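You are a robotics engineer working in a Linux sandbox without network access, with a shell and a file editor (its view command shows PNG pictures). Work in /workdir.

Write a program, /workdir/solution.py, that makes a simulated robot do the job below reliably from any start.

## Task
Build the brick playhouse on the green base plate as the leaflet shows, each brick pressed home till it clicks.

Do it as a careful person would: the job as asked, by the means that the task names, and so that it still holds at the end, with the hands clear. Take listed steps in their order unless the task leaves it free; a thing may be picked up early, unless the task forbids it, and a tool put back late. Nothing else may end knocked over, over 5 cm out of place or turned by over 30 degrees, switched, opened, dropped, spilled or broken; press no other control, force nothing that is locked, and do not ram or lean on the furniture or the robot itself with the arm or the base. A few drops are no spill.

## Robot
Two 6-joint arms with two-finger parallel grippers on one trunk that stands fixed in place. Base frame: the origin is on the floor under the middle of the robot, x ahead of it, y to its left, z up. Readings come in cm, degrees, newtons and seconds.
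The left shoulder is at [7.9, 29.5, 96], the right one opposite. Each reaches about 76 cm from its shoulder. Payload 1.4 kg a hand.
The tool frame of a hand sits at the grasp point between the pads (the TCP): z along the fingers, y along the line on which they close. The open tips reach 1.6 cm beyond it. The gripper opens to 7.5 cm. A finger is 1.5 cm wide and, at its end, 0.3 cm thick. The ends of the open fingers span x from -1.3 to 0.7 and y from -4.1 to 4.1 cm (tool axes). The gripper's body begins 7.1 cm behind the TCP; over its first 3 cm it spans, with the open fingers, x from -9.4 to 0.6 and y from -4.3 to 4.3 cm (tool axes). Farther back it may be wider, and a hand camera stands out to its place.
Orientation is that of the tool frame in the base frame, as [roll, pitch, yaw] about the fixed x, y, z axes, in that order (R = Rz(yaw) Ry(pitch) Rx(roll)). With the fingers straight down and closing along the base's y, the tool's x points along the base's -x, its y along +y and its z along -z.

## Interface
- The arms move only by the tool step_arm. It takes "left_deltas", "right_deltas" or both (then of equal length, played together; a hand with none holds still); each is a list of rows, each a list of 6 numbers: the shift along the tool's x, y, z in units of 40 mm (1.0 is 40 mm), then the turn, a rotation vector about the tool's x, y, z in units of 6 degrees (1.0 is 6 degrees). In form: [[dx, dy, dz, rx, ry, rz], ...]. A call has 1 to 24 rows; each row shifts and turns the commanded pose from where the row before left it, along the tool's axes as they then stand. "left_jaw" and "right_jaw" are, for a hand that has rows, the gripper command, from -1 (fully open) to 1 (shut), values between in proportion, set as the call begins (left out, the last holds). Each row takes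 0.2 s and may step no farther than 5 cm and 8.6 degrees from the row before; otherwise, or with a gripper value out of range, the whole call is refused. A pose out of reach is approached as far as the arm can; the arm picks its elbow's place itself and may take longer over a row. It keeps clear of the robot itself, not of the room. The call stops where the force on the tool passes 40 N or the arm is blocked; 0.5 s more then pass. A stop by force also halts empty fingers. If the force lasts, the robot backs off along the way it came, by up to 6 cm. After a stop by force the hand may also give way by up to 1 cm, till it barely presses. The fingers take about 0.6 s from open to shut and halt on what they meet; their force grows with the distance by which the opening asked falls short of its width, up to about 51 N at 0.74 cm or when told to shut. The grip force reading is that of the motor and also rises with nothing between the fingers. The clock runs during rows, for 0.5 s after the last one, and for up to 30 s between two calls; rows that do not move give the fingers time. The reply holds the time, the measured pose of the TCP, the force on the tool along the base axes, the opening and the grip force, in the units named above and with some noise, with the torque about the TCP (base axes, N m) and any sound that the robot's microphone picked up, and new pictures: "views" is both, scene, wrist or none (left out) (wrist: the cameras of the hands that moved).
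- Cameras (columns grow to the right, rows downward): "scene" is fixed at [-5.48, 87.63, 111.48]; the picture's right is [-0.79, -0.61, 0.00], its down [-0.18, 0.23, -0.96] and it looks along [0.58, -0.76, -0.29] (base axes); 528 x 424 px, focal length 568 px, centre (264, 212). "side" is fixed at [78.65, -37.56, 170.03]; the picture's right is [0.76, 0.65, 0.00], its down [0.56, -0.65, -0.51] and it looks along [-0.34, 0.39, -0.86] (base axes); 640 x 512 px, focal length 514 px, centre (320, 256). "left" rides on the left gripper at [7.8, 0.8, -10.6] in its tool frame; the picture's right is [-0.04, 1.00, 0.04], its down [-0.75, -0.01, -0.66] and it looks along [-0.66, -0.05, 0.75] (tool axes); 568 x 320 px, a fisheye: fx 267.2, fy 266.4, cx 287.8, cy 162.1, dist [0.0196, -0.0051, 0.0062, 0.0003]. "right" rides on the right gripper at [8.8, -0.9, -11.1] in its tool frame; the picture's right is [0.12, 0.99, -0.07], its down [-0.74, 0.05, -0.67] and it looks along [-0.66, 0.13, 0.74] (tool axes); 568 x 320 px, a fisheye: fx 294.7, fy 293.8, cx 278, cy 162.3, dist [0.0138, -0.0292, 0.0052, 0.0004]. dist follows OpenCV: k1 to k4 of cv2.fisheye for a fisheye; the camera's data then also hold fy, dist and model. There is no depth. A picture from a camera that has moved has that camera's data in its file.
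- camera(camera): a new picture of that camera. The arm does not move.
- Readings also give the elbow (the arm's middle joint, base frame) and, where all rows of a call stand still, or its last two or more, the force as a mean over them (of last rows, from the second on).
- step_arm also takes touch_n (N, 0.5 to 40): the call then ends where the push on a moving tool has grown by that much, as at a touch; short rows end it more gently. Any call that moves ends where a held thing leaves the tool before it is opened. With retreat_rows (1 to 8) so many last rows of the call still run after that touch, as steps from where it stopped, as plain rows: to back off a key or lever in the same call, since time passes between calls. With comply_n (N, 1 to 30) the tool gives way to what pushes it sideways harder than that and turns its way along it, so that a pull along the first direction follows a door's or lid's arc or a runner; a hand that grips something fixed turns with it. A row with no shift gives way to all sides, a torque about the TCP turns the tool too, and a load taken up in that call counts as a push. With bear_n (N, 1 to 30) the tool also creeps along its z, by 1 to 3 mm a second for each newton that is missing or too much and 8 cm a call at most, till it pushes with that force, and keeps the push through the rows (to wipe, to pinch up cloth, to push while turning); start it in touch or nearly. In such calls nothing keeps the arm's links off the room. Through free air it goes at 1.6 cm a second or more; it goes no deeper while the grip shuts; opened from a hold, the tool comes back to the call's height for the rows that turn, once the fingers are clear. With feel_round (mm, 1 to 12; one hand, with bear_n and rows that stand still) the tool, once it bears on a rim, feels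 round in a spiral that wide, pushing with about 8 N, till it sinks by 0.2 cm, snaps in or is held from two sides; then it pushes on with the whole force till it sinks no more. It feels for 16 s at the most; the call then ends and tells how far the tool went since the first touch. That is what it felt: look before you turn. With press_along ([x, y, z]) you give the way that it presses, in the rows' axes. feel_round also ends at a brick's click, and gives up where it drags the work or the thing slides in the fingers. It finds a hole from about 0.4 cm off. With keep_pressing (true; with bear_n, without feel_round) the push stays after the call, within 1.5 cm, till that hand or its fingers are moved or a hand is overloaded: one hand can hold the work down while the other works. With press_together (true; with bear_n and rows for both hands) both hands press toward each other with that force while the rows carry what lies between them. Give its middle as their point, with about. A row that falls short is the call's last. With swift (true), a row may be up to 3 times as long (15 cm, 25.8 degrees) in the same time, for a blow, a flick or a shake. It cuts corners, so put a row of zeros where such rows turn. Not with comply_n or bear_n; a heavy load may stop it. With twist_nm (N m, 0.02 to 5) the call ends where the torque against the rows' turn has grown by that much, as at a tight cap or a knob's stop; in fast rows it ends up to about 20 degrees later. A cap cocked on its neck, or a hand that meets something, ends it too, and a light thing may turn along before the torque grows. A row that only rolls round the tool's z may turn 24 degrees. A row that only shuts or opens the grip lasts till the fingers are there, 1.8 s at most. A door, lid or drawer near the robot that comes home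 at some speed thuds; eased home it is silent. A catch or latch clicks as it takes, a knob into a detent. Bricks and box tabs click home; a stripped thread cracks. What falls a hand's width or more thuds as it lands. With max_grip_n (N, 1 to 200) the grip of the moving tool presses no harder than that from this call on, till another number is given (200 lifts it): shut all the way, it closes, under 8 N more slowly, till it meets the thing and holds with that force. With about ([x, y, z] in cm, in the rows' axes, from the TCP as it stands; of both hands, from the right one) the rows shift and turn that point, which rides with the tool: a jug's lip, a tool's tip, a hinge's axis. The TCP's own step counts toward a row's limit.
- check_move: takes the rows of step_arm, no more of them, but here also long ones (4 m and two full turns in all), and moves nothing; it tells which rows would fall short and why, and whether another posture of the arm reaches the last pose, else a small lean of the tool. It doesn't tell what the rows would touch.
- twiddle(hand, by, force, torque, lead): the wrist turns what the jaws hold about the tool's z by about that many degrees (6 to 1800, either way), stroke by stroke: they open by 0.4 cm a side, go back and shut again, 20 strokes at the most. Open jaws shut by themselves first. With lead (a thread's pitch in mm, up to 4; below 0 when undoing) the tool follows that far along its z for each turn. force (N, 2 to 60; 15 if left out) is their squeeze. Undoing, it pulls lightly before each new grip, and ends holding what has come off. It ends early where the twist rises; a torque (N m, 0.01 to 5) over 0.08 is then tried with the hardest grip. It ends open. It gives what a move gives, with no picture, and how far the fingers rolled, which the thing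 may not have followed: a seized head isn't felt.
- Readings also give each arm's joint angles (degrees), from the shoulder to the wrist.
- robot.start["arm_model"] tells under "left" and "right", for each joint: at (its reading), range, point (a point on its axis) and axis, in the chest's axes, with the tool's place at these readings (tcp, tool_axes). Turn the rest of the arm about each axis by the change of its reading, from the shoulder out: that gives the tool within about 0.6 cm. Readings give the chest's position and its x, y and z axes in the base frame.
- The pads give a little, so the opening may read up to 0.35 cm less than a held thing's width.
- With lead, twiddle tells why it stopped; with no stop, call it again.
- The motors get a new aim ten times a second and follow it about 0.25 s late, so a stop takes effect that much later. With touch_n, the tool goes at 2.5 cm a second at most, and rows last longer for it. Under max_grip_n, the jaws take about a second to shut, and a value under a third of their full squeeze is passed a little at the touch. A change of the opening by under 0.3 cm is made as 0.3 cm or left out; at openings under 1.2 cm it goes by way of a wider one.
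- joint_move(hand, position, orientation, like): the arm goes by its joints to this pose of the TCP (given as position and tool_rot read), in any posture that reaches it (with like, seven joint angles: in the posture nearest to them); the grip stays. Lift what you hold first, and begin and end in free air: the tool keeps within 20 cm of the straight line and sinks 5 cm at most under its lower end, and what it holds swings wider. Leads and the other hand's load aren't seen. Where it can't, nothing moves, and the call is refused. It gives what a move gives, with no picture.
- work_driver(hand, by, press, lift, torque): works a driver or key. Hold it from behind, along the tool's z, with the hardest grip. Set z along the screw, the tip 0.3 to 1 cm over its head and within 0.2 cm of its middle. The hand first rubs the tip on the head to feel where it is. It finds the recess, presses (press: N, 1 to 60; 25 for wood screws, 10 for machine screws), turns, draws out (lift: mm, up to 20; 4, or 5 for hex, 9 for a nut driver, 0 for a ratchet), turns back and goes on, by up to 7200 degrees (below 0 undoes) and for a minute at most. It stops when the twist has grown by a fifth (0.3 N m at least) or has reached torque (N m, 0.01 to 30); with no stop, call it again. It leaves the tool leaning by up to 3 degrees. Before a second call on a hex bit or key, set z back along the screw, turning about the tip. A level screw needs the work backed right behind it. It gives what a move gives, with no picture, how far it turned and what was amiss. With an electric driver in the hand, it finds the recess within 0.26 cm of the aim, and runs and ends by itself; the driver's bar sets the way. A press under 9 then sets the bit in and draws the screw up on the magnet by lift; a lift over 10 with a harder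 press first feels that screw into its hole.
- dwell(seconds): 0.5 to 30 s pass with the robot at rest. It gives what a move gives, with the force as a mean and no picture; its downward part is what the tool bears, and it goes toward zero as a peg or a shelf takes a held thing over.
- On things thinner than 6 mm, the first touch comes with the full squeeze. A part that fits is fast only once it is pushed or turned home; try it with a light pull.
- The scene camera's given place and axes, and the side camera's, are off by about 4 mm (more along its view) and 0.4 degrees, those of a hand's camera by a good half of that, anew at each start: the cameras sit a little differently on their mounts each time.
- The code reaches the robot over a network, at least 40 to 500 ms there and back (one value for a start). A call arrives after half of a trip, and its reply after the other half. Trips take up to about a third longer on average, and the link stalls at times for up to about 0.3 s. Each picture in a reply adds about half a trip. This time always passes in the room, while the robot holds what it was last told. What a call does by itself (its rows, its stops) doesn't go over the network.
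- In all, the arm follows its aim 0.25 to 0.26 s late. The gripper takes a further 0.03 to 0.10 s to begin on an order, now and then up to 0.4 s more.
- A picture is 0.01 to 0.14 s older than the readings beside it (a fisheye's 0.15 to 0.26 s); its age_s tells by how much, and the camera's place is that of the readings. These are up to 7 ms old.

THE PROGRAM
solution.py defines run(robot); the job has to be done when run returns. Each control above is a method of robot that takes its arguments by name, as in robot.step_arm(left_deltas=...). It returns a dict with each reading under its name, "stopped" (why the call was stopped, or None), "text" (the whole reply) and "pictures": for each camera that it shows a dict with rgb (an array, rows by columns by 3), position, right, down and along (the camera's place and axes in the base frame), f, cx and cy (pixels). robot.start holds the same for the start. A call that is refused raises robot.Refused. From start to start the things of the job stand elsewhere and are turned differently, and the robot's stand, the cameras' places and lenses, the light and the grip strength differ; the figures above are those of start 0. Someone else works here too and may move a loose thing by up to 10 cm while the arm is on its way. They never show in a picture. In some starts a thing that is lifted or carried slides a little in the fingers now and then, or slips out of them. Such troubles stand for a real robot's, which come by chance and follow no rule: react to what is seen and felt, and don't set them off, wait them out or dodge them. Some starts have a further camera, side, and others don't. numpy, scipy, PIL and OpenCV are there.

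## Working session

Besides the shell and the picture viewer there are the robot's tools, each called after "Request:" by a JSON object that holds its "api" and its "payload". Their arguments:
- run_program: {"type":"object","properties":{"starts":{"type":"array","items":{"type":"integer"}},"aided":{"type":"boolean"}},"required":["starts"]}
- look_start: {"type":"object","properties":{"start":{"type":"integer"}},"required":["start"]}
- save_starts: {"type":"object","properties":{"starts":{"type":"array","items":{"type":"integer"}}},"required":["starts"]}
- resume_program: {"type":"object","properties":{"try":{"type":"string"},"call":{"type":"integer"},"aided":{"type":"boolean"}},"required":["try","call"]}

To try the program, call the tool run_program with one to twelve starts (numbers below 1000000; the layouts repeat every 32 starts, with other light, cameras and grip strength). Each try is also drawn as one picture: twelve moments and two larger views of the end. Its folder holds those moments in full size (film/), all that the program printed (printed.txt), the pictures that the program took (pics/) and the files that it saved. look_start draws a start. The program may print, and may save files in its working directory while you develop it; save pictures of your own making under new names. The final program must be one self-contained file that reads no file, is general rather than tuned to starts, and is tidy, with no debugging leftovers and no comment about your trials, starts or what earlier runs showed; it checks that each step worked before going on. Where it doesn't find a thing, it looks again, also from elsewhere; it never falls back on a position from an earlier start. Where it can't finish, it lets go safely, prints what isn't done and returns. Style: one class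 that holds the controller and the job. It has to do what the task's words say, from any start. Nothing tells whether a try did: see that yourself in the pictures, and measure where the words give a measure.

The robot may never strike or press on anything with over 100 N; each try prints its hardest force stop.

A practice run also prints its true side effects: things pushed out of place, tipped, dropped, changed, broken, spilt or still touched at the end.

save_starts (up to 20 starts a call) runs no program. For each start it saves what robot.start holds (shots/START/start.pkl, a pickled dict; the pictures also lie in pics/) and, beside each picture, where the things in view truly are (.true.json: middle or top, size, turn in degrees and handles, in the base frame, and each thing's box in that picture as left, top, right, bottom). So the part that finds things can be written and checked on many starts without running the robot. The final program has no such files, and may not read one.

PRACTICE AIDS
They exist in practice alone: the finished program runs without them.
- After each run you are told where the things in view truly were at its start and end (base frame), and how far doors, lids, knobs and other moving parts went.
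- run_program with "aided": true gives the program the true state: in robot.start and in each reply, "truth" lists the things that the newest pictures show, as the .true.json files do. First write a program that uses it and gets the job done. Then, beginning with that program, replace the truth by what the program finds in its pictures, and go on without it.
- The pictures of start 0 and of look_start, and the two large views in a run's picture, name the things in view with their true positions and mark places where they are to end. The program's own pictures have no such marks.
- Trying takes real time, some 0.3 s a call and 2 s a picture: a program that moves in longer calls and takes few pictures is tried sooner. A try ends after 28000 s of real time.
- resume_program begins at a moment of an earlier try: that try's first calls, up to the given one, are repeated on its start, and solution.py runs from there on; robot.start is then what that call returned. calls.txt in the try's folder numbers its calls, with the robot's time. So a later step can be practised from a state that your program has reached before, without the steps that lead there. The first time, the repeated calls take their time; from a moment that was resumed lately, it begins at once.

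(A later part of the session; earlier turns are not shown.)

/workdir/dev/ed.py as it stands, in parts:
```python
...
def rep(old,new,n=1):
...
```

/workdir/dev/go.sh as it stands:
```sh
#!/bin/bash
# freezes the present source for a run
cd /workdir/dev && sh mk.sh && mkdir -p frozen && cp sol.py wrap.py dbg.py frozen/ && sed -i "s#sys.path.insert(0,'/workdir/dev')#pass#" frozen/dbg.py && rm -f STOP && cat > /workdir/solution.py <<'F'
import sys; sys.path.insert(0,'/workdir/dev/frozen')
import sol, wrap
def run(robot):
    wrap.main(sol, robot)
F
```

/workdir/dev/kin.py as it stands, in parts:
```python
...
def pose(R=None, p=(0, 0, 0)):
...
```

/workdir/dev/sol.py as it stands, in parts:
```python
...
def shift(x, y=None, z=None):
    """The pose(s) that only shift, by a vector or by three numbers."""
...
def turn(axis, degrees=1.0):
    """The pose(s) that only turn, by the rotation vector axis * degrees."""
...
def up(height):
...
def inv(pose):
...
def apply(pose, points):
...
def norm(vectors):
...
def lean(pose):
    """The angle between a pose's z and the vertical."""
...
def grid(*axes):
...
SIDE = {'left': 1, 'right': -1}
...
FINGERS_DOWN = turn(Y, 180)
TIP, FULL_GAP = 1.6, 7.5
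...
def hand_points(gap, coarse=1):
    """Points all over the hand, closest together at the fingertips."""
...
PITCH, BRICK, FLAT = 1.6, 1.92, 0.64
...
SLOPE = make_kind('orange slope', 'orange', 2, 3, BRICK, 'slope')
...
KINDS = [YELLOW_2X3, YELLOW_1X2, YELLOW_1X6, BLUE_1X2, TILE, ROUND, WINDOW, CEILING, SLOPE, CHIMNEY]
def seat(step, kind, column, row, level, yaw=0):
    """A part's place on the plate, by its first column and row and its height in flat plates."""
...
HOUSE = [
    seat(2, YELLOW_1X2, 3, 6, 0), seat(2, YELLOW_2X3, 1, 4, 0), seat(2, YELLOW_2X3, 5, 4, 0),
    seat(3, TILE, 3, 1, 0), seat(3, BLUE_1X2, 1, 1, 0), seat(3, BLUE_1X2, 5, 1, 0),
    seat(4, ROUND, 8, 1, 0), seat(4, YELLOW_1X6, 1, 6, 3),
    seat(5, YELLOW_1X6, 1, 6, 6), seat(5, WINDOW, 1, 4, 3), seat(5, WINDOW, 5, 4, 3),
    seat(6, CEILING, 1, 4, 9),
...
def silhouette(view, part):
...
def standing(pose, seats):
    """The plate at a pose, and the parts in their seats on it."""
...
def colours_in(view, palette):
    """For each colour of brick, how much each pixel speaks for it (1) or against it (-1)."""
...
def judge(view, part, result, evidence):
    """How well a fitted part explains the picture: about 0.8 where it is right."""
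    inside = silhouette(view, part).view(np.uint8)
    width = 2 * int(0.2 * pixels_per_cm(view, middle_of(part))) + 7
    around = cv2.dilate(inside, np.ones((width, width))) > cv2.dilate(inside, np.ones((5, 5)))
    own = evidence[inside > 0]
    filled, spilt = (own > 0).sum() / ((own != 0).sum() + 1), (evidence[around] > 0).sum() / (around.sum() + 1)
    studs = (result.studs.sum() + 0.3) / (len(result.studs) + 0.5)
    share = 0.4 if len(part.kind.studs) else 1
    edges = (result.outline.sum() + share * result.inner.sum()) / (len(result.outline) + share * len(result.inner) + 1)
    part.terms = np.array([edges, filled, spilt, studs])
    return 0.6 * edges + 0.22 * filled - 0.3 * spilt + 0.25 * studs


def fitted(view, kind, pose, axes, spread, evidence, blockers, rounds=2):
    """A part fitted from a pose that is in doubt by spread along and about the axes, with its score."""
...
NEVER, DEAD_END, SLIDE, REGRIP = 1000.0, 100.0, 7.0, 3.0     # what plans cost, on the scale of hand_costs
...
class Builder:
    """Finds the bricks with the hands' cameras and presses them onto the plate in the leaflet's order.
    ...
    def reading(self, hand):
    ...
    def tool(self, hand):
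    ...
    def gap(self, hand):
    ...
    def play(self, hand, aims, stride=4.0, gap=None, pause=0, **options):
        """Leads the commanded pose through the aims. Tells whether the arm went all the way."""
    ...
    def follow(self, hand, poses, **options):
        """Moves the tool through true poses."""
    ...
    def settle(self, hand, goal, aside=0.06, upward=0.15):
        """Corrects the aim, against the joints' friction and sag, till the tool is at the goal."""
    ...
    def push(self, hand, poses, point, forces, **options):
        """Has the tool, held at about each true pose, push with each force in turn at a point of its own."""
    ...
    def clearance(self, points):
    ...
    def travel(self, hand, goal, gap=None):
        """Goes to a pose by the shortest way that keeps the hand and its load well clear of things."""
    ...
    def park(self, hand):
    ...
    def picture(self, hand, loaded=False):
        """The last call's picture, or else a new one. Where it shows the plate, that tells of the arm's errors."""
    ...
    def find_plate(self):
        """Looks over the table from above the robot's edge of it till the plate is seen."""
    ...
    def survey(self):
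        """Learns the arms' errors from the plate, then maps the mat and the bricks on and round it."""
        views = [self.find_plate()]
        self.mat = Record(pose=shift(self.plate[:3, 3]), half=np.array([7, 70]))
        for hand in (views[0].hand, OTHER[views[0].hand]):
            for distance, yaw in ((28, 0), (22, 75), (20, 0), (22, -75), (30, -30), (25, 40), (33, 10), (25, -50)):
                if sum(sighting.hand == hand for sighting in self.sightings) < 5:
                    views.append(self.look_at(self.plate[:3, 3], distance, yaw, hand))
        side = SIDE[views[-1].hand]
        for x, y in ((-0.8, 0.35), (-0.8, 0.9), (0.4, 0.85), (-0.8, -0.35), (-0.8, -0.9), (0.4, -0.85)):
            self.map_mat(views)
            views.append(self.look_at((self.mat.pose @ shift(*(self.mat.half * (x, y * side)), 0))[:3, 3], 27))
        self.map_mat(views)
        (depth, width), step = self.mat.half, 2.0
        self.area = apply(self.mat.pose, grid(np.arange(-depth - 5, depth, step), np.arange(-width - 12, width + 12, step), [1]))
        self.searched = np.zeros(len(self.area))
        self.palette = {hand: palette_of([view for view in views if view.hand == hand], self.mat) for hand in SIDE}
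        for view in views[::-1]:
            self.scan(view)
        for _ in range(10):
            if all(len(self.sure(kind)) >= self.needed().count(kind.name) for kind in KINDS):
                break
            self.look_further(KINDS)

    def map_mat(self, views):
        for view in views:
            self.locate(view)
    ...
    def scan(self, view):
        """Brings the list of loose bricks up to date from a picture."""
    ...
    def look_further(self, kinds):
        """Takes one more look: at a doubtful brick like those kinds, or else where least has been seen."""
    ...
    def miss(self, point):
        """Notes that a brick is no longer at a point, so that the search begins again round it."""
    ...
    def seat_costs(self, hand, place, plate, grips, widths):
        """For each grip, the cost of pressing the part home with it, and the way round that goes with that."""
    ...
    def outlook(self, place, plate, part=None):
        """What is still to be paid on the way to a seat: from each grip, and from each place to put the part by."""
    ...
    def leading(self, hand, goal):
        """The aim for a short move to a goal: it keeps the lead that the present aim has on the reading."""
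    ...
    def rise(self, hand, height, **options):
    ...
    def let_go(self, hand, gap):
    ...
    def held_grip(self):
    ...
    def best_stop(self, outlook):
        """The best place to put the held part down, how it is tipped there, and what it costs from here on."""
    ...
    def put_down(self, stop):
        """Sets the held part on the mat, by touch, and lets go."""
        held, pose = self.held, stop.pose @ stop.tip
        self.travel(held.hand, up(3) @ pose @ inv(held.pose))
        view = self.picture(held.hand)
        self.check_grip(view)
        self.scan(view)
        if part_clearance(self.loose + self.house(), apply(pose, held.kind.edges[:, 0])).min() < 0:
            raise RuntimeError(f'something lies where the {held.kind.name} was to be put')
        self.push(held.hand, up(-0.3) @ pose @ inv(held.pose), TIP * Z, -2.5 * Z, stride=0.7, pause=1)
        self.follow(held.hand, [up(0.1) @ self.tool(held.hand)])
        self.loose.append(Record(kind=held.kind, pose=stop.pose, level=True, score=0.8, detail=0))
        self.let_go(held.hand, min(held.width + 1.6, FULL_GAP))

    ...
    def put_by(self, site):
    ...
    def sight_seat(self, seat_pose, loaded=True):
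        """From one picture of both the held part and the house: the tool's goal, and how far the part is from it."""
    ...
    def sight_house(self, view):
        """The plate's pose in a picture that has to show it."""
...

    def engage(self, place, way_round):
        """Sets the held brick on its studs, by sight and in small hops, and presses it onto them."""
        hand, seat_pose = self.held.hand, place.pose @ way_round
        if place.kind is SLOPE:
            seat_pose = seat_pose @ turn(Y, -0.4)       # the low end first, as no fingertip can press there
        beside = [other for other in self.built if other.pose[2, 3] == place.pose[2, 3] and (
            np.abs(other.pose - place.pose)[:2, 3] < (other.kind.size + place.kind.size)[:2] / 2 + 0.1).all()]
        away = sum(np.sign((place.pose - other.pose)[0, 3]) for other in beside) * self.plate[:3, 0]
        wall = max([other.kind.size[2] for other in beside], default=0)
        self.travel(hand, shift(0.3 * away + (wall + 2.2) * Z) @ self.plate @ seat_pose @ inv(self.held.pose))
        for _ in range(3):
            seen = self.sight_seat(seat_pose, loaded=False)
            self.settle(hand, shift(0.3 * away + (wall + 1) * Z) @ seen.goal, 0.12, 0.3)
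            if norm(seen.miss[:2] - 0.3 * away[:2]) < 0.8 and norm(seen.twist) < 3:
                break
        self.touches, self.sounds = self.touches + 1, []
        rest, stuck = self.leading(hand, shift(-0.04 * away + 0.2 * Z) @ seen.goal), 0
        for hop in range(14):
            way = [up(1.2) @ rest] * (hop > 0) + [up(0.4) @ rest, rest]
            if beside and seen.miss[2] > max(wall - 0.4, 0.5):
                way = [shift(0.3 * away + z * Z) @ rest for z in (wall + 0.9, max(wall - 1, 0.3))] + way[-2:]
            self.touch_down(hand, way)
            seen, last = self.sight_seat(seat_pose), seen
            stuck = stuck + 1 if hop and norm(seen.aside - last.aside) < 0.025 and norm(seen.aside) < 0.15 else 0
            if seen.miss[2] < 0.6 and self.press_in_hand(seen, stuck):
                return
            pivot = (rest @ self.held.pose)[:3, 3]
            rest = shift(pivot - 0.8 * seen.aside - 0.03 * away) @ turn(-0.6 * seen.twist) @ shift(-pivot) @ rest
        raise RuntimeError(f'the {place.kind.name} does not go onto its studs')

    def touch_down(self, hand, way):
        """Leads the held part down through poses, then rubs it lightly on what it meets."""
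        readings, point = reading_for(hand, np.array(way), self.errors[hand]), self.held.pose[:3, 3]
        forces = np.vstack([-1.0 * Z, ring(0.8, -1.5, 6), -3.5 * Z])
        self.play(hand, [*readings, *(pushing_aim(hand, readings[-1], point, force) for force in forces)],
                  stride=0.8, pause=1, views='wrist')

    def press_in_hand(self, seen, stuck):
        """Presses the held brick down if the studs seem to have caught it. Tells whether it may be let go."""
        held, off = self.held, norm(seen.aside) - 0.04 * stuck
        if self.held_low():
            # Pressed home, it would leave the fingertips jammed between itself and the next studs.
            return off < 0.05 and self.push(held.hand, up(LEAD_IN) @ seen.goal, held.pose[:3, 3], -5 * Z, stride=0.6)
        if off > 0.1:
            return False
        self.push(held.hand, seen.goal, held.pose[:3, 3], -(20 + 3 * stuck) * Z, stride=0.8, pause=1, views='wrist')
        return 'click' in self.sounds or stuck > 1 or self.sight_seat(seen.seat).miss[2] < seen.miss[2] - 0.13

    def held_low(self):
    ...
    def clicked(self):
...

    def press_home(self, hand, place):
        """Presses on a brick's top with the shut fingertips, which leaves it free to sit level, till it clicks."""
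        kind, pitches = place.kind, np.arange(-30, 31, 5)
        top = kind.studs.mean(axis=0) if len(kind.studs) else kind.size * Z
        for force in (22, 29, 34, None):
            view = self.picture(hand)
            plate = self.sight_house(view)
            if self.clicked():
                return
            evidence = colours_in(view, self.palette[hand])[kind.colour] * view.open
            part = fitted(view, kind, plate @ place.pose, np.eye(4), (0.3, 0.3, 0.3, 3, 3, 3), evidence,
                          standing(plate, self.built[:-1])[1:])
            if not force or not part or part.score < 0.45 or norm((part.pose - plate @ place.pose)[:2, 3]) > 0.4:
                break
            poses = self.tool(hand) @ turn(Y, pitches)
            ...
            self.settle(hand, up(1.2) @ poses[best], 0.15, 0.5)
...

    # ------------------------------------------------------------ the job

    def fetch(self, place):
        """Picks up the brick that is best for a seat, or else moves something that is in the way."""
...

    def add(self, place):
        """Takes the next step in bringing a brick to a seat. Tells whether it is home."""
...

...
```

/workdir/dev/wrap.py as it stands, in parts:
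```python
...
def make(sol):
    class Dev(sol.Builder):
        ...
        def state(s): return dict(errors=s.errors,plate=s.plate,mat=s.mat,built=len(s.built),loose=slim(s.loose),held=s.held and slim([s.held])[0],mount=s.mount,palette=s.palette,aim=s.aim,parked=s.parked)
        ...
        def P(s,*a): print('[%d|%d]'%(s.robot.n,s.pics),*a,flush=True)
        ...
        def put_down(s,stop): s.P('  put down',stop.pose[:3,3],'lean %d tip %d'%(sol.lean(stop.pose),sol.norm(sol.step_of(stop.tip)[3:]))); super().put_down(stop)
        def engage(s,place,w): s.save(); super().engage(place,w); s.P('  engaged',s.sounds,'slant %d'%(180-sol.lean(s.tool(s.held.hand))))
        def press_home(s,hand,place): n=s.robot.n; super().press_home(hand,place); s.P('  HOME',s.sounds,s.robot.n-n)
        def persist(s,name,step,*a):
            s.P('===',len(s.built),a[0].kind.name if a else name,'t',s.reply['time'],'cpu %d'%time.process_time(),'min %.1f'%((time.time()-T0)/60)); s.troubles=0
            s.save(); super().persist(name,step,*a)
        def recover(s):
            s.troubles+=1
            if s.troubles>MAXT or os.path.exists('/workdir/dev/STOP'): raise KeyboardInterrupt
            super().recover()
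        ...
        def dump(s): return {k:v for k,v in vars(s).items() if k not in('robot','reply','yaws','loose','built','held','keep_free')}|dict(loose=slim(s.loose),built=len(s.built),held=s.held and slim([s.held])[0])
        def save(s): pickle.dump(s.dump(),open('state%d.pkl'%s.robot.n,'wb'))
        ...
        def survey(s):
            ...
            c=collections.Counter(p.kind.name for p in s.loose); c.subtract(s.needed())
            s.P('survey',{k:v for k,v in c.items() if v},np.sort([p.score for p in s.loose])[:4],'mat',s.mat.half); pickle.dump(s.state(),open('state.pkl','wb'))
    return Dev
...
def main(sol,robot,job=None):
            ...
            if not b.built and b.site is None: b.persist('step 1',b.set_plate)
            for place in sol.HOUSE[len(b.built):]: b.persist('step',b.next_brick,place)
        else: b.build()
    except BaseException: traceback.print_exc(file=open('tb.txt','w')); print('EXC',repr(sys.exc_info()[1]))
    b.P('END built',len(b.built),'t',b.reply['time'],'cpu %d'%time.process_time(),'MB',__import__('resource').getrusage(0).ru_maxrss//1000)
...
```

```bash
cd /workdir/dev; cat > /tmp/e.py <<'EOF'
import sys; sys.path.insert(0,'/workdir/dev')
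from ed import *
s=open('src/o_build.py').read()
a=s.index('    def engage('); b=s.index('    def touch_down(')
s=s[:a]+'''    def approach(self, place, way_round):
        """Brings the held brick over its seat, a little away from the bricks beside that."""
        hand, seat_pose = self.held.hand, place.pose @ way_round
        if place.kind is SLOPE:
            seat_pose = seat_pose @ turn(Y, -0.4)       # the low end first, as no fingertip can press there
        beside = [other for other in self.built if other.pose[2, 3] == place.pose[2, 3] and (
            np.abs(other.pose - place.pose)[:2, 3] < (other.kind.size + place.kind.size)[:2] / 2 + 0.1).all()]
        away = sum(np.sign((place.pose - other.pose)[0, 3]) for other in beside) * self.plate[:3, 0]
        wall = max([other.kind.size[2] for other in beside], default=0)
        self.attempt = Record(hand=hand, pose=self.plate @ seat_pose @ inv(self.held.pose))
        self.travel(hand, shift(0.3 * away + (wall + 2.2) * Z) @ self.attempt.pose)
        for _ in range(3):
            seen = self.sight_seat(seat_pose, loaded=False)
            if norm(seen.miss[:2]) > 2.5 or norm(seen.twist) > 15:
                raise RuntimeError(f'the {place.kind.name} is not over its seat')
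            self.settle(hand, shift(0.3 * away + (wall + 1) * Z) @ seen.goal, 0.12, 0.3)
            if norm(seen.miss[:2] - 0.3 * away[:2]) < 0.8 and norm(seen.twist) < 3:
                break
        return seen, away, wall

    def land(self, seen, away, wall):
        """Sets the held brick on its studs, by sight and in small hops. Tells whether it has come down on them."""
        hand = self.held.hand
        self.touches, self.sounds, self.presses = self.touches + 1, [], 0
        rest, stuck = self.leading(hand, shift(-0.04 * away + 0.2 * Z) @ seen.goal), 0
        for hop in range(14):
            way = [up(1.2) @ rest] * (hop > 0) + [up(0.4) @ rest, rest]
            if wall and seen.miss[2] > max(wall - 0.4, 0.5):
                way = [shift(0.3 * away + z * Z) @ rest for z in (wall + 0.9, max(wall - 1, 0.3))] + way[-2:]
            self.touch_down(hand, way)
            seen, last = self.sight_seat(seen.seat), seen
            stuck = stuck + 1 if hop and norm(seen.aside - last.aside) < 0.025 and norm(seen.aside) < 0.3 else 0
            if 'click' in self.sounds or seen.miss[2] < 0.6 and self.press_in_hand(seen, stuck):
                return True
            pivot = (rest @ self.held.pose)[:3, 3]
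            rest = shift(pivot - 0.8 * seen.aside - 0.03 * away) @ turn(-0.6 * seen.twist) @ shift(-pivot) @ rest
        return seen.miss[2] < 0.6 and norm(seen.aside) < 0.3

'''+s[b:]
a=s.index('    def press_home('); b=s.index('    # ------------------------------------------------------------ the job')
s=s[:a]+'''    def best_press(self, point):
        """The best way to set the shut fingertips on a point of the house: hand, pose and the tip's point."""
        yaws, pitches = grid(range(0, 360, 90), range(-30, 31, 5)).T
        axes, options = self.plate @ turn(Z, yaws) @ FINGERS_DOWN @ turn(Y, pitches), []
        for hand in SIDE:
            tips = np.outer(np.clip(-axes[:, 2, 0] / 0.1, -1, 1), 0.55 * X) + (TIP + self.longer.get(hand, 0)) * Z
            poses = shift(point - apply(axes, tips[:, None])[:, 0]) @ axes
            near = (poses[:, :3, 1] @ self.tool(hand)[:3, 1] > 0.9) & (norm((poses - self.tool(hand))[:, :3, 3]) < 8)
            costs = self.costs(hand, up(1) @ poses) + self.costs(hand, up(3) @ poses) + np.abs(pitches) / 12
            costs += yaws % 180 / 90 + 2 * ~near
            best = costs.argmin()
            options.append(Record(hand=hand, pose=poses[best], tip=tips[best], near=near[best], cost=costs[best]))
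        return min(options, key=lambda option: option.cost)

    def off_seat(self, view, place):
        """How far a picture shows the last brick to be from its seat, or None if it is not there."""
        plate = self.sight_house(view)
        evidence = colours_in(view, self.palette[view.hand])[place.kind.colour] * view.open
        others = standing(plate, self.built[:-1])[1:]
        for part in others:
            evidence[silhouette(view, part) & (evidence > 0) & (part.kind.colour == place.kind.colour)] = 0
        part = fitted(view, place.kind, plate @ place.pose, np.eye(4), (0.3, 0.3, 0.3, 3, 3, 3), evidence, others)
        return (part.pose - plate @ place.pose)[:3, 3] if part and part.score > 0.4 else None

    def press_home(self, place):
        """Takes the next step in pressing a brick that has been let go on its studs. Tells whether it is home.

        It is pressed with the shut fingertips, which leaves it free to sit level, and harder each time.
        """
        kind, view = place.kind, self.picture(self.working)
        plate = self.sight_house(view)
        if self.clicked():
            return True
        along = (0, 0, 0.25, -0.25, 0, 0)[self.presses] * kind.size[0] * (kind is not SLOPE)
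        press = self.attempt = self.best_press((plate @ place.pose @ shift(along, 0, kind.hull.corners[:, 2].max()))[:3, 3])
        hand = press.hand
        if not press.near:
            self.travel(hand, up(3) @ press.pose, FULL_GAP)
            return False
        off = self.off_seat(view, place)
        if off is not None and self.presses == 5 and norm(off[:2]) < 0.15 and off[2] < 0.12:
            return True
        if off is None or self.presses == 5 or norm(off[:2]) > 0.4:
            self.built.pop()
            self.miss((plate @ place.pose)[:3, 3])
            self.scan(view)
            raise RuntimeError(f'the {kind.name} has not clicked')
        studs = min(kind.size[:2].prod() / PITCH ** 2, 10)
        force = min((11 + 1.9 * studs) * 1.3 ** max(self.presses - self.sounds.count('pop'), 0), 42)
        self.follow(hand, [up(2) @ press.pose], gap=0, pause=1)
        self.settle(hand, up(1.2) @ press.pose, 0.15, 0.5)
        self.touches, self.presses = self.touches + 1, self.presses + 1
        self.push(hand, self.leading(hand, press.pose), press.tip, np.outer((0, -2, -force, -force, -force, 0), Z), stride=1)
        self.follow(hand, [up(3) @ press.pose], stride=1.5)
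        self.play(hand, [], gap=FULL_GAP, pause=3, views='wrist')
        return False

'''+s[b:]
a=s.index('    def add(')
s=s[:a]+'''    def set_on(self, place):
        """Sets the held brick on its seat and lets go, or else puts it down for a better grip."""
        held, self.keep_free = self.held, []
        cost, way_round = self.seat_costs(held.hand, place, self.plate, self.held_grip(), held.width)
        stop = self.best_stop(self.outlook(place, self.plate))
        if not held.square or min(stop.cost + 1, DEAD_END) < cost[0]:
            self.put_down(stop)
            return
        over_seat, landed = self.approach(place, way_round[0]), True
        try:
            landed = self.land(*over_seat)
        except RuntimeError as trouble:
            print(f'step {place.step}: {trouble}; letting go, as the studs may hold the brick')
        if not landed:
            raise RuntimeError(f'the {place.kind.name} does not go onto its studs')
        self.built.append(place)
        self.push(held.hand, up(0.1) @ self.tool(held.hand), TIP * Z, 0 * Z, stride=2)
        self.let_go(held.hand, held.width + (0.2 if self.held_low() else 0.7))

    def next_brick(self, place):
        """Takes the next step in filling a seat. Tells whether its brick is home."""
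        if self.built and self.built[-1] is place:
            return self.press_home(place)
        if not self.held:
            self.fetch(place)
        elif self.held.kind is place.kind:
            self.set_on(place)
        else:
            self.put_by(self.plate)
        return False

    def persist(self, name, step, *arguments):
        """Repeats a step till it tells that it is done, and puts things right where it goes wrong."""
        self.failed, troubled = [], False
        for _ in range(40):
            try:
                if troubled:
                    self.recover()
                troubled = False
                if step(*arguments):
                    return
            except (RuntimeError, self.robot.Refused) as trouble:
                print(f'{name}: {trouble}; trying again')
                troubled = True
        raise LookupError(f'{name} could not be done')

    def recover(self):
        """Notes where a step went wrong, draws the hand back, and makes sure of what it holds and of the plate."""
        hand, attempt, self.attempt, self.site = self.working, self.attempt, None, None
        self.failed += [attempt] * bool(attempt)
        if self.held and self.gap(hand) < self.held.width - 0.9:
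            self.held = None
            self.miss(self.tool(hand)[:3, 3])
        if attempt and self.clearance(apply(self.tool(hand), hand_points(round(self.gap(hand)), 2))).min() < 1:
            self.rise(hand, 3)
        if self.plate_lost:
            self.find_plate()

    def withdraw(self):
        """Takes the next step in getting both hands empty and clear of the work. Tells whether they are."""
        if self.held:
            self.put_by(self.plate)
        for hand in sorted(SIDE, key=lambda hand: hand != self.working):
            self.park(hand)
        return True

    def build(self):
        done = 0
        try:
            self.persist('making room', self.withdraw)
            self.persist('looking round', self.survey)
            self.persist('step 1', self.set_plate)
            for place in HOUSE:
                self.persist(f'step {place.step}', self.next_brick, place)
                done += 1
            print('The playhouse is built.')
        except LookupError as trouble:
            left = ', '.join(f'{place.kind.name} (step {place.step})' for place in HOUSE[done:])
            print(f'Giving up, as {trouble}. Not pressed home: {left}.')
        try:
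            self.persist('getting the hands clear', self.withdraw)
        except LookupError as trouble:
            print(f'Stopping here, as {trouble}.')
'''
open('src/o_build.py','w').write(s)
# the job goes last
a=s.index('\n    # ------------------------------------------------------------ the job')
open('src/o_build.py','w').write(s[:a]); open('src/q_job.py','w').write(s[a:]+'''

def run(robot):
    Builder(robot).build()
''')
rep('''            self.look_further(KINDS)

''','''            self.look_further(KINDS)
        return True

''')
rep('-(20 + 3 * stuck) * Z','-min(20 + 3 * stuck, 29) * Z')
rep('''        self.travel(held.hand, up(3) @ pose @ inv(held.pose))
''','''        self.attempt = Record(hand=held.hand, pose=pose @ inv(held.pose))
        self.travel(held.hand, up(3) @ self.attempt.pose)
''')
rep('''    part.terms = np.array([edges, filled, spilt, studs])
''','')
w=open('wrap.py').read()
import re
w=w.replace('''        def engage(s,place,w): s.save(); super().engage(place,w); s.P('  engaged',s.sounds,'slant %d'%(180-sol.lean(s.tool(s.held.hand))))
        def press_home(s,hand,place): n=s.robot.n; super().press_home(hand,place); s.P('  HOME',s.sounds,s.robot.n-n)
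''','''        def approach(s,place,w): s.save(); return super().approach(place,w)
        def land(s,*a): r=super().land(*a); s.P('  engaged',r,s.sounds,'slant %d'%(180-sol.lean(s.tool(s.held.hand)))); return r
        def off_seat(s,*a): r=super().off_seat(*a); s.P('  off',r,s.attempt.hand,'slant %d'%(180-sol.lean(s.attempt.pose))); return r
        def press_home(s,place):
            r=super().press_home(place)
            if r: s.P('  HOME',s.sounds,s.presses)
            return r
''')
w=w.replace("pickle.dump(s.state(),open('state.pkl','wb'))","pickle.dump(s.state(),open('state.pkl','wb')); return True")
w=w.replace("MAXT=4","MAXT=6")
w=w.replace("s.save(); super().persist(name,step,*a)","""s.save()
            try: super().persist(name,step,*a)
            except LookupError: traceback.print_exc(file=open('tb.txt','w')); raise""")
w=w.replace("""b.persist('step',b.next_brick,place)
""","""b.persist('step',b.next_brick,place)
            b.withdraw()
""")
open('wrap.py','w').write(w)
EOF
python /tmp/e.py; cd /workdir; sed -i "s/if 'HOME' in l and int(l.split()\[-1\])>1/if 'HOME' in l and int(l.split()[-1])>0/; s/if 'trying again' in l or 'EXC' in l/if 'trying again' in l or 'EXC' in l or 'letting go' in l or 'Giving' in l/" sm; sh dev/go.sh; python -m pyflakes dev/sol.py 2>&1 | head; grep -n "truth\|\.tr(" dev/wrap.py
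```

```text
python3.13: No module named pyflakes
13:            with open('calls.pkl','ab') as f: pickle.dump(dict(n=s.robot.n,hand=hand,aim=s.aim[hand],aims=np.array(aims),reading=s.reading(hand),ok=r,k=k,reply={a:b for a,b in s.reply.items() if a not in('pictures','truth')}),f)
28:            T=[t for t in s.reply.get('truth',[]) if NAMES[t['name']].name==kind.name and np.linalg.norm(np.array(t['centre'])-p)<3]
```

```bash
cd /workdir/dev; python - <<'EOF'
from ed import *
rep("self.push(held.hand, up(0.1) @ self.tool(held.hand), TIP * Z, 0 * Z, stride=2)","self.play(held.hand, [up(0.1) @ self.reading(held.hand)], stride=2)")
EOF
sh go.sh; (while true; do free -m | awk '/Mem/{print strftime("%T"),$3,$7}' >> /tmp/mem.txt; sleep 20; done >/dev/null 2>&1 &)
```

```text
(no output)
```

Request:
{"api": "run_program", "payload": {"starts": [99,102,113,115,119,101,110,125], "aided": true}}

```text
start 99: the program ran to its end; ended at 1320 s after 644 calls; force stops 0; side effects: none; picture: runs/024_start99/film.png
truly, at the start (base frame, cm): green base plate middle [44.7, -2.7, 74.4], turned -179.0 degrees; yellow two-by-three brick middle [21.0, 21.5, 74.7], turned 163.0 degrees; yellow two-by-three brick middle [37.5, 19.3, 75.1], turned 32.0 degrees; yellow one-by-two brick middle [36.5, 37.7, 74.2], turned -21.0 degrees; grey two-by-two building tile middle [44.1, -33.8, 74.2], turned 125.0 degrees; blue one-by-two brick middle [36.1, 28.3, 75.1], turned 62.0 degrees; blue one-by-two brick middle [28.5, -4.3, 75.1], turned 95.0 degrees; yellow one-by-six brick middle [21.1, -44.2, 75.1], turned -133.0 degrees; red round brick middle [27.8, 2.4, 75.1], turned -170.0 degrees; yellow one-by-six brick middle [30.3, -26.2, 75.1], turned 72.0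 degrees; white one-by-two window frame middle [21.7, 31.8, 75.1], turned 96.0 degrees; white one-by-two window frame middle [22.6, -22.4, 76.0], turned -36.0 degrees; white three-by-six building plate middle [24.9, -14.3, 74.4], turned 27.0 degrees; yellow two-by-three brick middle [32.3, -59.6, 74.2], turned -52.0 degrees; orange two-by-three sloped brick middle [43.6, -25.2, 75.1], turned -35.0 degrees; orange two-by-three sloped brick middle [18.1, -35.9, 74.6], turned 86.0 degrees
truly, at the end (base frame, cm): green base plate middle [43.8, -2.6, 74.4], turned -178.0 degrees; yellow two-by-three brick middle [42.2, -0.3, 82.1], turned 92.0 degrees; yellow two-by-three brick middle [45.4, -0.2, 75.7], turned 92.0 degrees; yellow one-by-two brick middle [42.1, 1.3, 75.7], turned -178.0 degrees; grey two-by-two building tile middle [42.4, -5.9, 74.9], turned -178.0 degrees; blue one-by-two brick middle [45.6, -6.6, 75.7], turned 2.0 degrees; blue one-by-two brick middle [39.2, -6.8, 75.7], turned 2.0 degrees; yellow one-by-six brick middle [42.1, 1.3, 79.5], turned 2.0 degrees; red round brick middle [50.4, -5.6, 75.7], turned -178.0 degrees; yellow one-by-six brick middle [42.1, 1.3, 77.6], turned 2.0 degrees; white one-by-two window frame middle [45.4, -1.8, 78.6], turned 2.0 degrees; white one-by-two window frame middle [39.0, -2.0, 78.6], turned 2.0 degrees; white three-by-six building plate middle [42.2, -0.3, 80.8], turned 2.0 degrees; yellow two-by-three brick middle [39.0, -0.4, 75.7], turned 92.0 degrees; orange two-by-three sloped brick middle [45.4, -0.2, 82.1], turned 2.0 degrees; orange two-by-three sloped brick middle [43.8, -0.2, 84.0], turned 2.0 degrees
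built 18

start 102: the program ran to its end; ended at 1498 s after 793 calls; force stops 0; side effects: none; picture: runs/024_start102/film.png
truly, at the start (base frame, cm): green base plate middle [65.6, -12.5, 76.1], turned -78.0 degrees; yellow two-by-three brick middle [64.6, 33.5, 76.5], turned -40.0 degrees; yellow two-by-three brick middle [62.9, 17.8, 76.8], turned 95.0 degrees; yellow one-by-two brick middle [54.9, 27.1, 76.8], turned -139.0 degrees; grey two-by-two building tile middle [57.8, -32.6, 75.9], turned 88.0 degrees; blue one-by-two brick middle [60.7, 30.8, 76.8], turned -67.0 degrees; blue one-by-two brick middle [43.5, -10.1, 76.8], turned -96.0 degrees; yellow one-by-six brick middle [40.9, -39.1, 76.8], turned -169.0 degrees; red round brick middle [58.1, -38.5, 76.8], turned -96.0 degrees; yellow one-by-six brick middle [48.2, -26.7, 76.8], turned -100.0 degrees; white one-by-two window frame middle [49.1, 19.2, 77.7], turned 48.0 degrees; white one-by-two window frame middle [51.9, -25.9, 77.7], turned -95.0 degrees; white three-by-six building plate middle [44.3, -1.2, 76.1], turned -169.0 degrees; yellow two-by-three brick middle [42.1, -27.3, 76.8], turned -33.0 degrees; orange two-by-three sloped brick middle [63.0, -46.9, 76.8], turned 31.0 degrees; orange two-by-three sloped brick middle [44.6, -53.0, 76.3], turned -171.0 degrees
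truly, at the end (base frame, cm): green base plate middle [50.5, -21.5, 76.1], turned -73.0 degrees; yellow two-by-three brick middle [47.7, -20.7, 77.4], turned 17.0 degrees; yellow two-by-three brick middle [48.7, -23.7, 83.8], turned 17.0 degrees; yellow one-by-two brick middle [47.1, -24.2, 77.4], turned -73.0 degrees; grey two-by-two building tile middle [54.0, -22.1, 76.5], turned -163.0 degrees; blue one-by-two brick middle [53.9, -18.8, 77.4], turned 107.0 degrees; blue one-by-two brick middle [55.7, -25.0, 77.4], turned -73.0 degrees; yellow one-by-six brick middle [47.1, -24.2, 81.2], turned 107.0 degrees; red round brick middle [51.7, -14.5, 77.4], turned 17.0 degrees; yellow one-by-six brick middle [47.1, -24.2, 79.3], turned -73.0 degrees; white one-by-two window frame middle [49.3, -20.2, 80.3], turned -73.0 degrees; white one-by-two window frame middle [51.1, -26.3, 80.3], turned -73.0 degrees; white three-by-six building plate middle [48.7, -23.7, 82.5], turned -73.0 degrees; yellow two-by-three brick middle [49.6, -26.8, 77.4], turned -163.0 degrees; orange two-by-three sloped brick middle [48.2, -22.2, 85.7], turned 107.0 degrees; orange two-by-three sloped brick middle [47.7, -20.7, 83.8], turned 107.0 degrees
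built 18

start 113: the program ran to its end; ended at 660 s after 362 calls; force stops 0; side effects: none; picture: runs/024_start113/film.png
truly, at the start (base frame, cm): green base plate middle [61.5, -1.2, 76.0], turned -93.0 degrees; yellow two-by-three brick middle [62.7, 36.0, 76.7], turned 96.0 degrees; yellow two-by-three brick middle [51.6, 10.2, 76.7], turned 155.0 degrees; yellow one-by-two brick middle [51.7, 44.8, 75.8], turned -54.0 degrees; grey two-by-two building tile middle [71.8, -32.5, 75.8], turned -23.0 degrees; blue one-by-two brick middle [43.1, 38.7, 76.7], turned 24.0 degrees; blue one-by-two brick middle [67.2, 9.9, 76.7], turned 32.0 degrees; yellow one-by-six brick middle [51.7, -41.4, 76.7], turned 52.0 degrees; red round brick middle [47.3, -22.4, 76.2], turned 131.0 degrees; yellow one-by-six brick middle [55.9, -17.5, 76.7], turned 122.0 degrees; white one-by-two window frame middle [39.2, 23.0, 75.4], turned -73.0 degrees; white one-by-two window frame middle [52.0, 4.3, 77.6], turned 177.0 degrees; white three-by-six building plate middle [57.6, 19.7, 76.0], turned 71.0 degrees; yellow two-by-three brick middle [49.3, -31.2, 76.6], turned -126.0 degrees; orange two-by-three sloped brick middle [65.5, -14.3, 76.7], turned 118.0 degrees; orange two-by-three sloped brick middle [63.2, -46.9, 75.8], turned 119.0 degrees
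truly, at the end (base frame, cm): green base plate middle [52.3, 5.3, 76.0], turned -97.0 degrees; yellow two-by-three brick middle [54.5, 3.4, 77.3], turned -7.0 degrees; yellow two-by-three brick middle [55.3, 9.7, 77.3], turned 173.0 degrees; yellow one-by-two brick middle [56.5, 6.4, 77.3], turned -97.0 degrees; grey two-by-two building tile middle [49.3, 7.2, 76.5], turned -7.0 degrees; blue one-by-two brick middle [48.9, 10.5, 77.3], turned -97.0 degrees; blue one-by-two brick middle [48.1, 4.1, 77.3], turned -97.0 degrees; yellow one-by-six brick middle [51.7, -41.4, 76.7], turned 52.0 degrees; red round brick middle [48.4, -0.7, 77.3], turned -7.0 degrees; yellow one-by-six brick middle [55.9, -17.5, 76.7], turned 122.0 degrees; white one-by-two window frame middle [39.2, 23.0, 75.4], turned -73.0 degrees; white one-by-two window frame middle [51.0, 35.5, 77.6], turned -180.0 degrees; white three-by-six building plate middle [60.3, 21.9, 76.0], turned 60.0 degrees; yellow two-by-three brick middle [49.2, -31.2, 76.6], turned -126.0 degrees; orange two-by-three sloped brick middle [65.5, -14.3, 76.7], turned 118.0 degrees; orange two-by-three sloped brick middle [63.2, -46.9, 75.8], turned 119.0 degrees
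built 7

start 115: the program ran to its end; ended at 885 s after 335 calls; force stops 0; side effects: none; picture: runs/024_start115/film.png
truly, at the start (base frame, cm): green base plate middle [40.8, 8.7, 75.0], turned 157.0 degrees; yellow two-by-three brick middle [55.3, 22.8, 75.6], turned 110.0 degrees; yellow two-by-three brick middle [48.3, 38.3, 75.6], turned -83.0 degrees; yellow one-by-two brick middle [29.0, 49.0, 75.6], turned -31.0 degrees; grey two-by-two building tile middle [53.9, -24.2, 74.7], turned 86.0 degrees; blue one-by-two brick middle [36.2, 44.9, 75.6], turned -109.0 degrees; blue one-by-two brick middle [36.1, 31.1, 75.6], turned -113.0 degrees; yellow one-by-six brick middle [32.7, -23.4, 74.3], turned 120.0 degrees; red round brick middle [30.5, 23.8, 75.6], turned -177.0 degrees; yellow one-by-six brick middle [39.9, -12.5, 75.6], turned 24.0 degrees; white one-by-two window frame middle [30.4, 39.8, 76.6], turned 106.0 degrees; white one-by-two window frame middle [26.6, 32.0, 74.3], turned -108.0 degrees; white three-by-six building plate middle [45.5, 27.5, 75.0], turned -133.0 degrees; yellow two-by-three brick middle [32.0, -13.9, 75.1], turned -53.0 degrees; orange two-by-three sloped brick middle [47.1, 48.3, 75.6], turned -28.0 degrees; orange two-by-three sloped brick middle [55.2, -4.0, 75.6], turned 113.0 degrees
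truly, at the end (base frame, cm): green base plate middle [41.0, 8.2, 75.0], turned 159.0 degrees; yellow two-by-three brick middle [55.3, 22.8, 75.6], turned 110.0 degrees; yellow two-by-three brick middle [44.6, 4.2, 76.2], turned -111.0 degrees; yellow one-by-two brick middle [41.0, 3.9, 76.2], turned 159.0 degrees; grey two-by-two building tile middle [43.6, 10.6, 75.4], turned 159.0 degrees; blue one-by-two brick middle [46.9, 10.2, 76.2], turned 159.0 degrees; blue one-by-two brick middle [40.9, 12.5, 76.2], turned 159.0 degrees; yellow one-by-six brick middle [33.0, -22.7, 74.3], turned 113.0 degrees; red round brick middle [36.2, 13.5, 76.2], turned -111.0 degrees; yellow one-by-six brick middle [41.0, 3.9, 78.2], turned -21.0 degrees; white one-by-two window frame middle [30.4, 39.8, 76.6], turned 106.0 degrees; white one-by-two window frame middle [26.6, 32.0, 74.3], turned -108.0 degrees; white three-by-six building plate middle [45.5, 27.5, 75.0], turned -133.0 degrees; yellow two-by-three brick middle [38.6, 6.6, 76.2], turned 69.0 degrees; orange two-by-three sloped brick middle [47.1, 48.3, 75.6], turned -28.0 degrees; orange two-by-three sloped brick middle [55.2, -4.0, 75.6], turned 113.0 degrees
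built 8

start 119: the program ran to its end; ended at 1567 s after 813 calls; force stops 0; side effects: none; picture: runs/024_start119/film.png
truly, at the start (base frame, cm): green base plate middle [63.0, -10.2, 74.8], turned -162.0 degrees; yellow two-by-three brick middle [56.1, 26.0, 75.5], turned -118.0 degrees; yellow two-by-three brick middle [36.9, 28.6, 75.1], turned -10.0 degrees; yellow one-by-two brick middle [45.3, 38.1, 74.6], turned -25.0 degrees; grey two-by-two building tile middle [41.2, -41.4, 73.7], turned 93.0 degrees; blue one-by-two brick middle [50.7, 32.8, 75.1], turned 87.0 degrees; blue one-by-two brick middle [49.2, -9.3, 75.5], turned -134.0 degrees; yellow one-by-six brick middle [57.6, -59.4, 74.6], turned -19.0 degrees; red round brick middle [61.0, -34.0, 75.5], turned -37.0 degrees; yellow one-by-six brick middle [46.1, -27.3, 75.5], turned -160.0 degrees; white one-by-two window frame middle [54.6, 20.7, 76.4], turned 121.0 degrees; white one-by-two window frame middle [47.0, -1.0, 76.4], turned -156.0 degrees; white three-by-six building plate middle [40.4, -10.8, 74.7], turned 7.0 degrees; yellow two-by-three brick middle [48.6, -49.2, 75.5], turned 174.0 degrees; orange two-by-three sloped brick middle [64.9, -25.7, 75.5], turned -157.0 degrees; orange two-by-three sloped brick middle [62.2, -45.6, 75.5], turned -116.0 degrees
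truly, at the end (base frame, cm): green base plate middle [46.6, -26.6, 74.8], turned -87.0 degrees; yellow two-by-three brick middle [44.3, -28.3, 82.5], turned 3.0 degrees; yellow two-by-three brick middle [44.1, -25.2, 76.1], turned -177.0 degrees; yellow one-by-two brick middle [42.7, -28.4, 76.1], turned 93.0 degrees; grey two-by-two building tile middle [49.9, -28.0, 75.3], turned 93.0 degrees; blue one-by-two brick middle [50.5, -24.8, 76.1], turned 94.0 degrees; blue one-by-two brick middle [50.9, -31.2, 76.1], turned 94.0 degrees; yellow one-by-six brick middle [42.7, -28.4, 80.0], turned 93.0 degrees; red round brick middle [49.4, -20.0, 76.1], turned 93.0 degrees; yellow one-by-six brick middle [42.7, -28.4, 78.1], turned 93.0 degrees; white one-by-two window frame middle [45.7, -25.1, 79.0], turned 93.0 degrees; white one-by-two window frame middle [46.1, -31.4, 79.0], turned -87.0 degrees; white three-by-six building plate middle [44.3, -28.3, 81.2], turned -87.0 degrees; yellow two-by-three brick middle [44.5, -31.5, 76.1], turned -177.0 degrees; orange two-by-three sloped brick middle [44.5, -31.5, 82.5], turned -87.0 degrees; orange two-by-three sloped brick middle [44.1, -25.2, 82.5], turned 93.0 degrees
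built 18

start 101: the program ran to its end; ended at 1120 s after 519 calls; force stops 0; side effects: none; picture: runs/024_start101/film.png
truly, at the start (base frame, cm): green base plate middle [42.1, 5.0, 74.7], turned -90.0 degrees; yellow two-by-three brick middle [45.8, 40.3, 75.4], turned -121.0 degrees; yellow two-by-three brick middle [30.4, -4.8, 75.4], turned 169.0 degrees; yellow one-by-two brick middle [40.2, 43.0, 75.4], turned -54.0 degrees; grey two-by-two building tile middle [50.1, -22.4, 74.5], turned -177.0 degrees; blue one-by-two brick middle [30.0, 38.8, 75.4], turned 171.0 degrees; blue one-by-two brick middle [32.2, 8.4, 75.4], turned 155.0 degrees; yellow one-by-six brick middle [30.1, -36.1, 75.4], turned 7.0 degrees; red round brick middle [26.6, -25.5, 75.4], turned 116.0 degrees; yellow one-by-six brick middle [31.0, -13.8, 75.4], turned 82.0 degrees; white one-by-two window frame middle [30.9, 31.3, 76.3], turned 91.0 degrees; white one-by-two window frame middle [45.4, -10.0, 76.3], turned 35.0 degrees; white three-by-six building plate middle [35.0, 22.5, 74.7], turned 82.0 degrees; yellow two-by-three brick middle [38.7, -47.4, 74.5], turned 88.0 degrees; orange two-by-three sloped brick middle [26.8, -11.5, 75.4], turned 171.0 degrees; orange two-by-three sloped brick middle [44.6, -36.1, 75.4], turned -54.0 degrees
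truly, at the end (base frame, cm): green base plate middle [41.3, 4.3, 74.7], turned -89.0 degrees; yellow two-by-three brick middle [39.0, -0.6, 76.0], turned -179.0 degrees; yellow two-by-three brick middle [39.0, 2.6, 82.4], turned -179.0 degrees; yellow one-by-two brick middle [37.3, 2.6, 76.0], turned 91.0 degrees; grey two-by-two building tile middle [44.5, 2.7, 75.2], turned 91.0 degrees; blue one-by-two brick middle [45.3, 6.0, 76.0], turned 91.0 degrees; blue one-by-two brick middle [45.4, -0.4, 76.0], turned 91.0 degrees; yellow one-by-six brick middle [37.3, 2.6, 79.9], turned 91.0 degrees; red round brick middle [44.4, 10.7, 76.0], turned -89.0 degrees; yellow one-by-six brick middle [37.3, 2.6, 77.9], turned 91.0 degrees; white one-by-two window frame middle [40.5, 5.9, 78.9], turned 91.0 degrees; white one-by-two window frame middle [40.6, -0.5, 78.9], turned 91.0 degrees; white three-by-six building plate middle [38.9, 2.6, 81.1], turned 91.0 degrees; yellow two-by-three brick middle [38.9, 5.8, 76.0], turned -179.0 degrees; orange two-by-three sloped brick middle [38.9, 4.2, 84.3], turned 91.0 degrees; orange two-by-three sloped brick middle [38.9, 5.8, 82.4], turned 91.0 degrees
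built 18

start 110: the program ran to its end; ended at 818 s after 282 calls; force stops 0; side effects: none; picture: runs/024_start110/film.png
truly, at the start (base frame, cm): green base plate middle [41.0, 1.6, 75.1], turned 168.0 degrees; yellow two-by-three brick middle [42.9, 42.6, 75.7], turned 112.0 degrees; yellow two-by-three brick middle [40.7, -16.0, 75.7], turned -138.0 degrees; yellow one-by-two brick middle [33.4, 48.1, 74.8], turned -144.0 degrees; grey two-by-two building tile middle [44.1, -42.2, 74.5], turned -125.0 degrees; blue one-by-two brick middle [37.8, 49.6, 74.8], turned -89.0 degrees; blue one-by-two brick middle [54.5, 14.8, 75.7], turned -126.0 degrees; yellow one-by-six brick middle [51.9, -23.9, 75.7], turned -94.0 degrees; red round brick middle [32.2, -29.9, 75.7], turned 95.0 degrees; yellow one-by-six brick middle [35.1, -16.7, 75.7], turned -123.0 degrees; white one-by-two window frame middle [25.9, 35.9, 76.7], turned 67.0 degrees; white one-by-two window frame middle [28.8, 17.3, 76.7], turned 76.0 degrees; white three-by-six building plate middle [37.6, 20.1, 75.1], turned 133.0 degrees; yellow two-by-three brick middle [46.4, -28.8, 75.7], turned -65.0 degrees; orange two-by-three sloped brick middle [35.0, 32.3, 75.7], turned 136.0 degrees; orange two-by-three sloped brick middle [46.8, 21.6, 75.7], turned 172.0 degrees
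truly, at the end (base frame, cm): green base plate middle [40.6, 1.1, 75.1], turned 168.0 degrees; yellow two-by-three brick middle [36.5, 4.4, 76.4], turned 78.0 degrees; yellow two-by-three brick middle [40.7, -16.0, 75.7], turned -138.0 degrees; yellow one-by-two brick middle [39.9, 5.3, 76.4], turned -12.0 degrees; grey two-by-two building tile middle [38.4, -1.7, 75.5], turned -12.0 degrees; blue one-by-two brick middle [37.8, 49.6, 74.8], turned -89.0 degrees; blue one-by-two brick middle [35.1, -1.8, 76.4], turned 168.0 degrees; yellow one-by-six brick middle [51.9, -23.9, 75.7], turned -94.0 degrees; red round brick middle [32.2, -29.9, 75.7], turned 95.0 degrees; yellow one-by-six brick middle [35.1, -16.7, 75.7], turned -123.0 degrees; white one-by-two window frame middle [26.0, 35.9, 76.7], turned 67.0 degrees; white one-by-two window frame middle [28.8, 17.3, 76.7], turned 76.0 degrees; white three-by-six building plate middle [37.6, 20.0, 75.1], turned 133.0 degrees; yellow two-by-three brick middle [42.7, 3.1, 76.4], turned -102.0 degrees; orange two-by-three sloped brick middle [35.0, 32.3, 75.7], turned 136.0 degrees; orange two-by-three sloped brick middle [46.8, 21.6, 75.7], turned 172.0 degrees
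built 5

start 125: the program ran to its end; ended at 1429 s after 676 calls; force stops 0; side effects: none; picture: runs/024_start125/film.png
truly, at the start (base frame, cm): green base plate middle [54.5, -7.2, 75.7], turned -82.0 degrees; yellow two-by-three brick middle [50.7, -42.7, 76.3], turned 154.0 degrees; yellow two-by-three brick middle [57.5, 35.3, 76.3], turned 43.0 degrees; yellow one-by-two brick middle [50.7, 37.5, 76.3], turned -147.0 degrees; grey two-by-two building tile middle [59.7, -40.9, 75.5], turned -157.0 degrees; blue one-by-two brick middle [52.2, 46.1, 75.4], turned 161.0 degrees; blue one-by-two brick middle [63.7, 9.6, 76.3], turned 12.0 degrees; yellow one-by-six brick middle [66.2, -30.8, 76.3], turned 86.0 degrees; red round brick middle [47.1, -28.9, 76.3], turned 95.0 degrees; yellow one-by-six brick middle [45.5, -19.5, 76.3], turned -88.0 degrees; white one-by-two window frame middle [37.8, 29.1, 76.8], turned -27.0 degrees; white one-by-two window frame middle [47.4, 3.5, 77.3], turned 55.0 degrees; white three-by-six building plate middle [55.1, 14.1, 75.7], turned -107.0 degrees; yellow two-by-three brick middle [60.9, -31.7, 76.3], turned 89.0 degrees; orange two-by-three sloped brick middle [61.6, -21.7, 76.3], turned 173.0 degrees; orange two-by-three sloped brick middle [57.7, 27.6, 76.3], turned -82.0 degrees
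truly, at the end (base frame, cm): green base plate middle [50.5, 8.3, 75.7], turned -102.0 degrees; yellow two-by-three brick middle [48.5, 10.4, 77.0], turned 168.0 degrees; yellow two-by-three brick middle [47.2, 4.2, 77.0], turned -12.0 degrees; yellow one-by-two brick middle [46.3, 7.6, 77.0], turned 78.0 degrees; grey two-by-two building tile middle [53.3, 6.1, 76.1], turned -102.0 degrees; blue one-by-two brick middle [53.4, 2.8, 77.0], turned 78.0 degrees; blue one-by-two brick middle [54.8, 9.1, 77.0], turned -102.0 degrees; yellow one-by-six brick middle [46.3, 7.6, 80.8], turned -102.0 degrees; red round brick middle [55.0, 13.9, 77.0], turned 168.0 degrees; yellow one-by-six brick middle [46.3, 7.6, 78.9], turned -102.0 degrees; white one-by-two window frame middle [50.1, 10.1, 79.8], turned 78.0 degrees; white one-by-two window frame middle [48.7, 3.8, 79.8], turned -102.0 degrees; white three-by-six building plate middle [47.9, 7.3, 82.1], turned -102.0 degrees; yellow two-by-three brick middle [47.9, 7.3, 83.4], turned -12.0 degrees; orange two-by-three sloped brick middle [48.2, 8.8, 85.3], turned 78.0 degrees; orange two-by-three sloped brick middle [48.6, 10.4, 83.4], turned 78.0 degrees
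built 18
```

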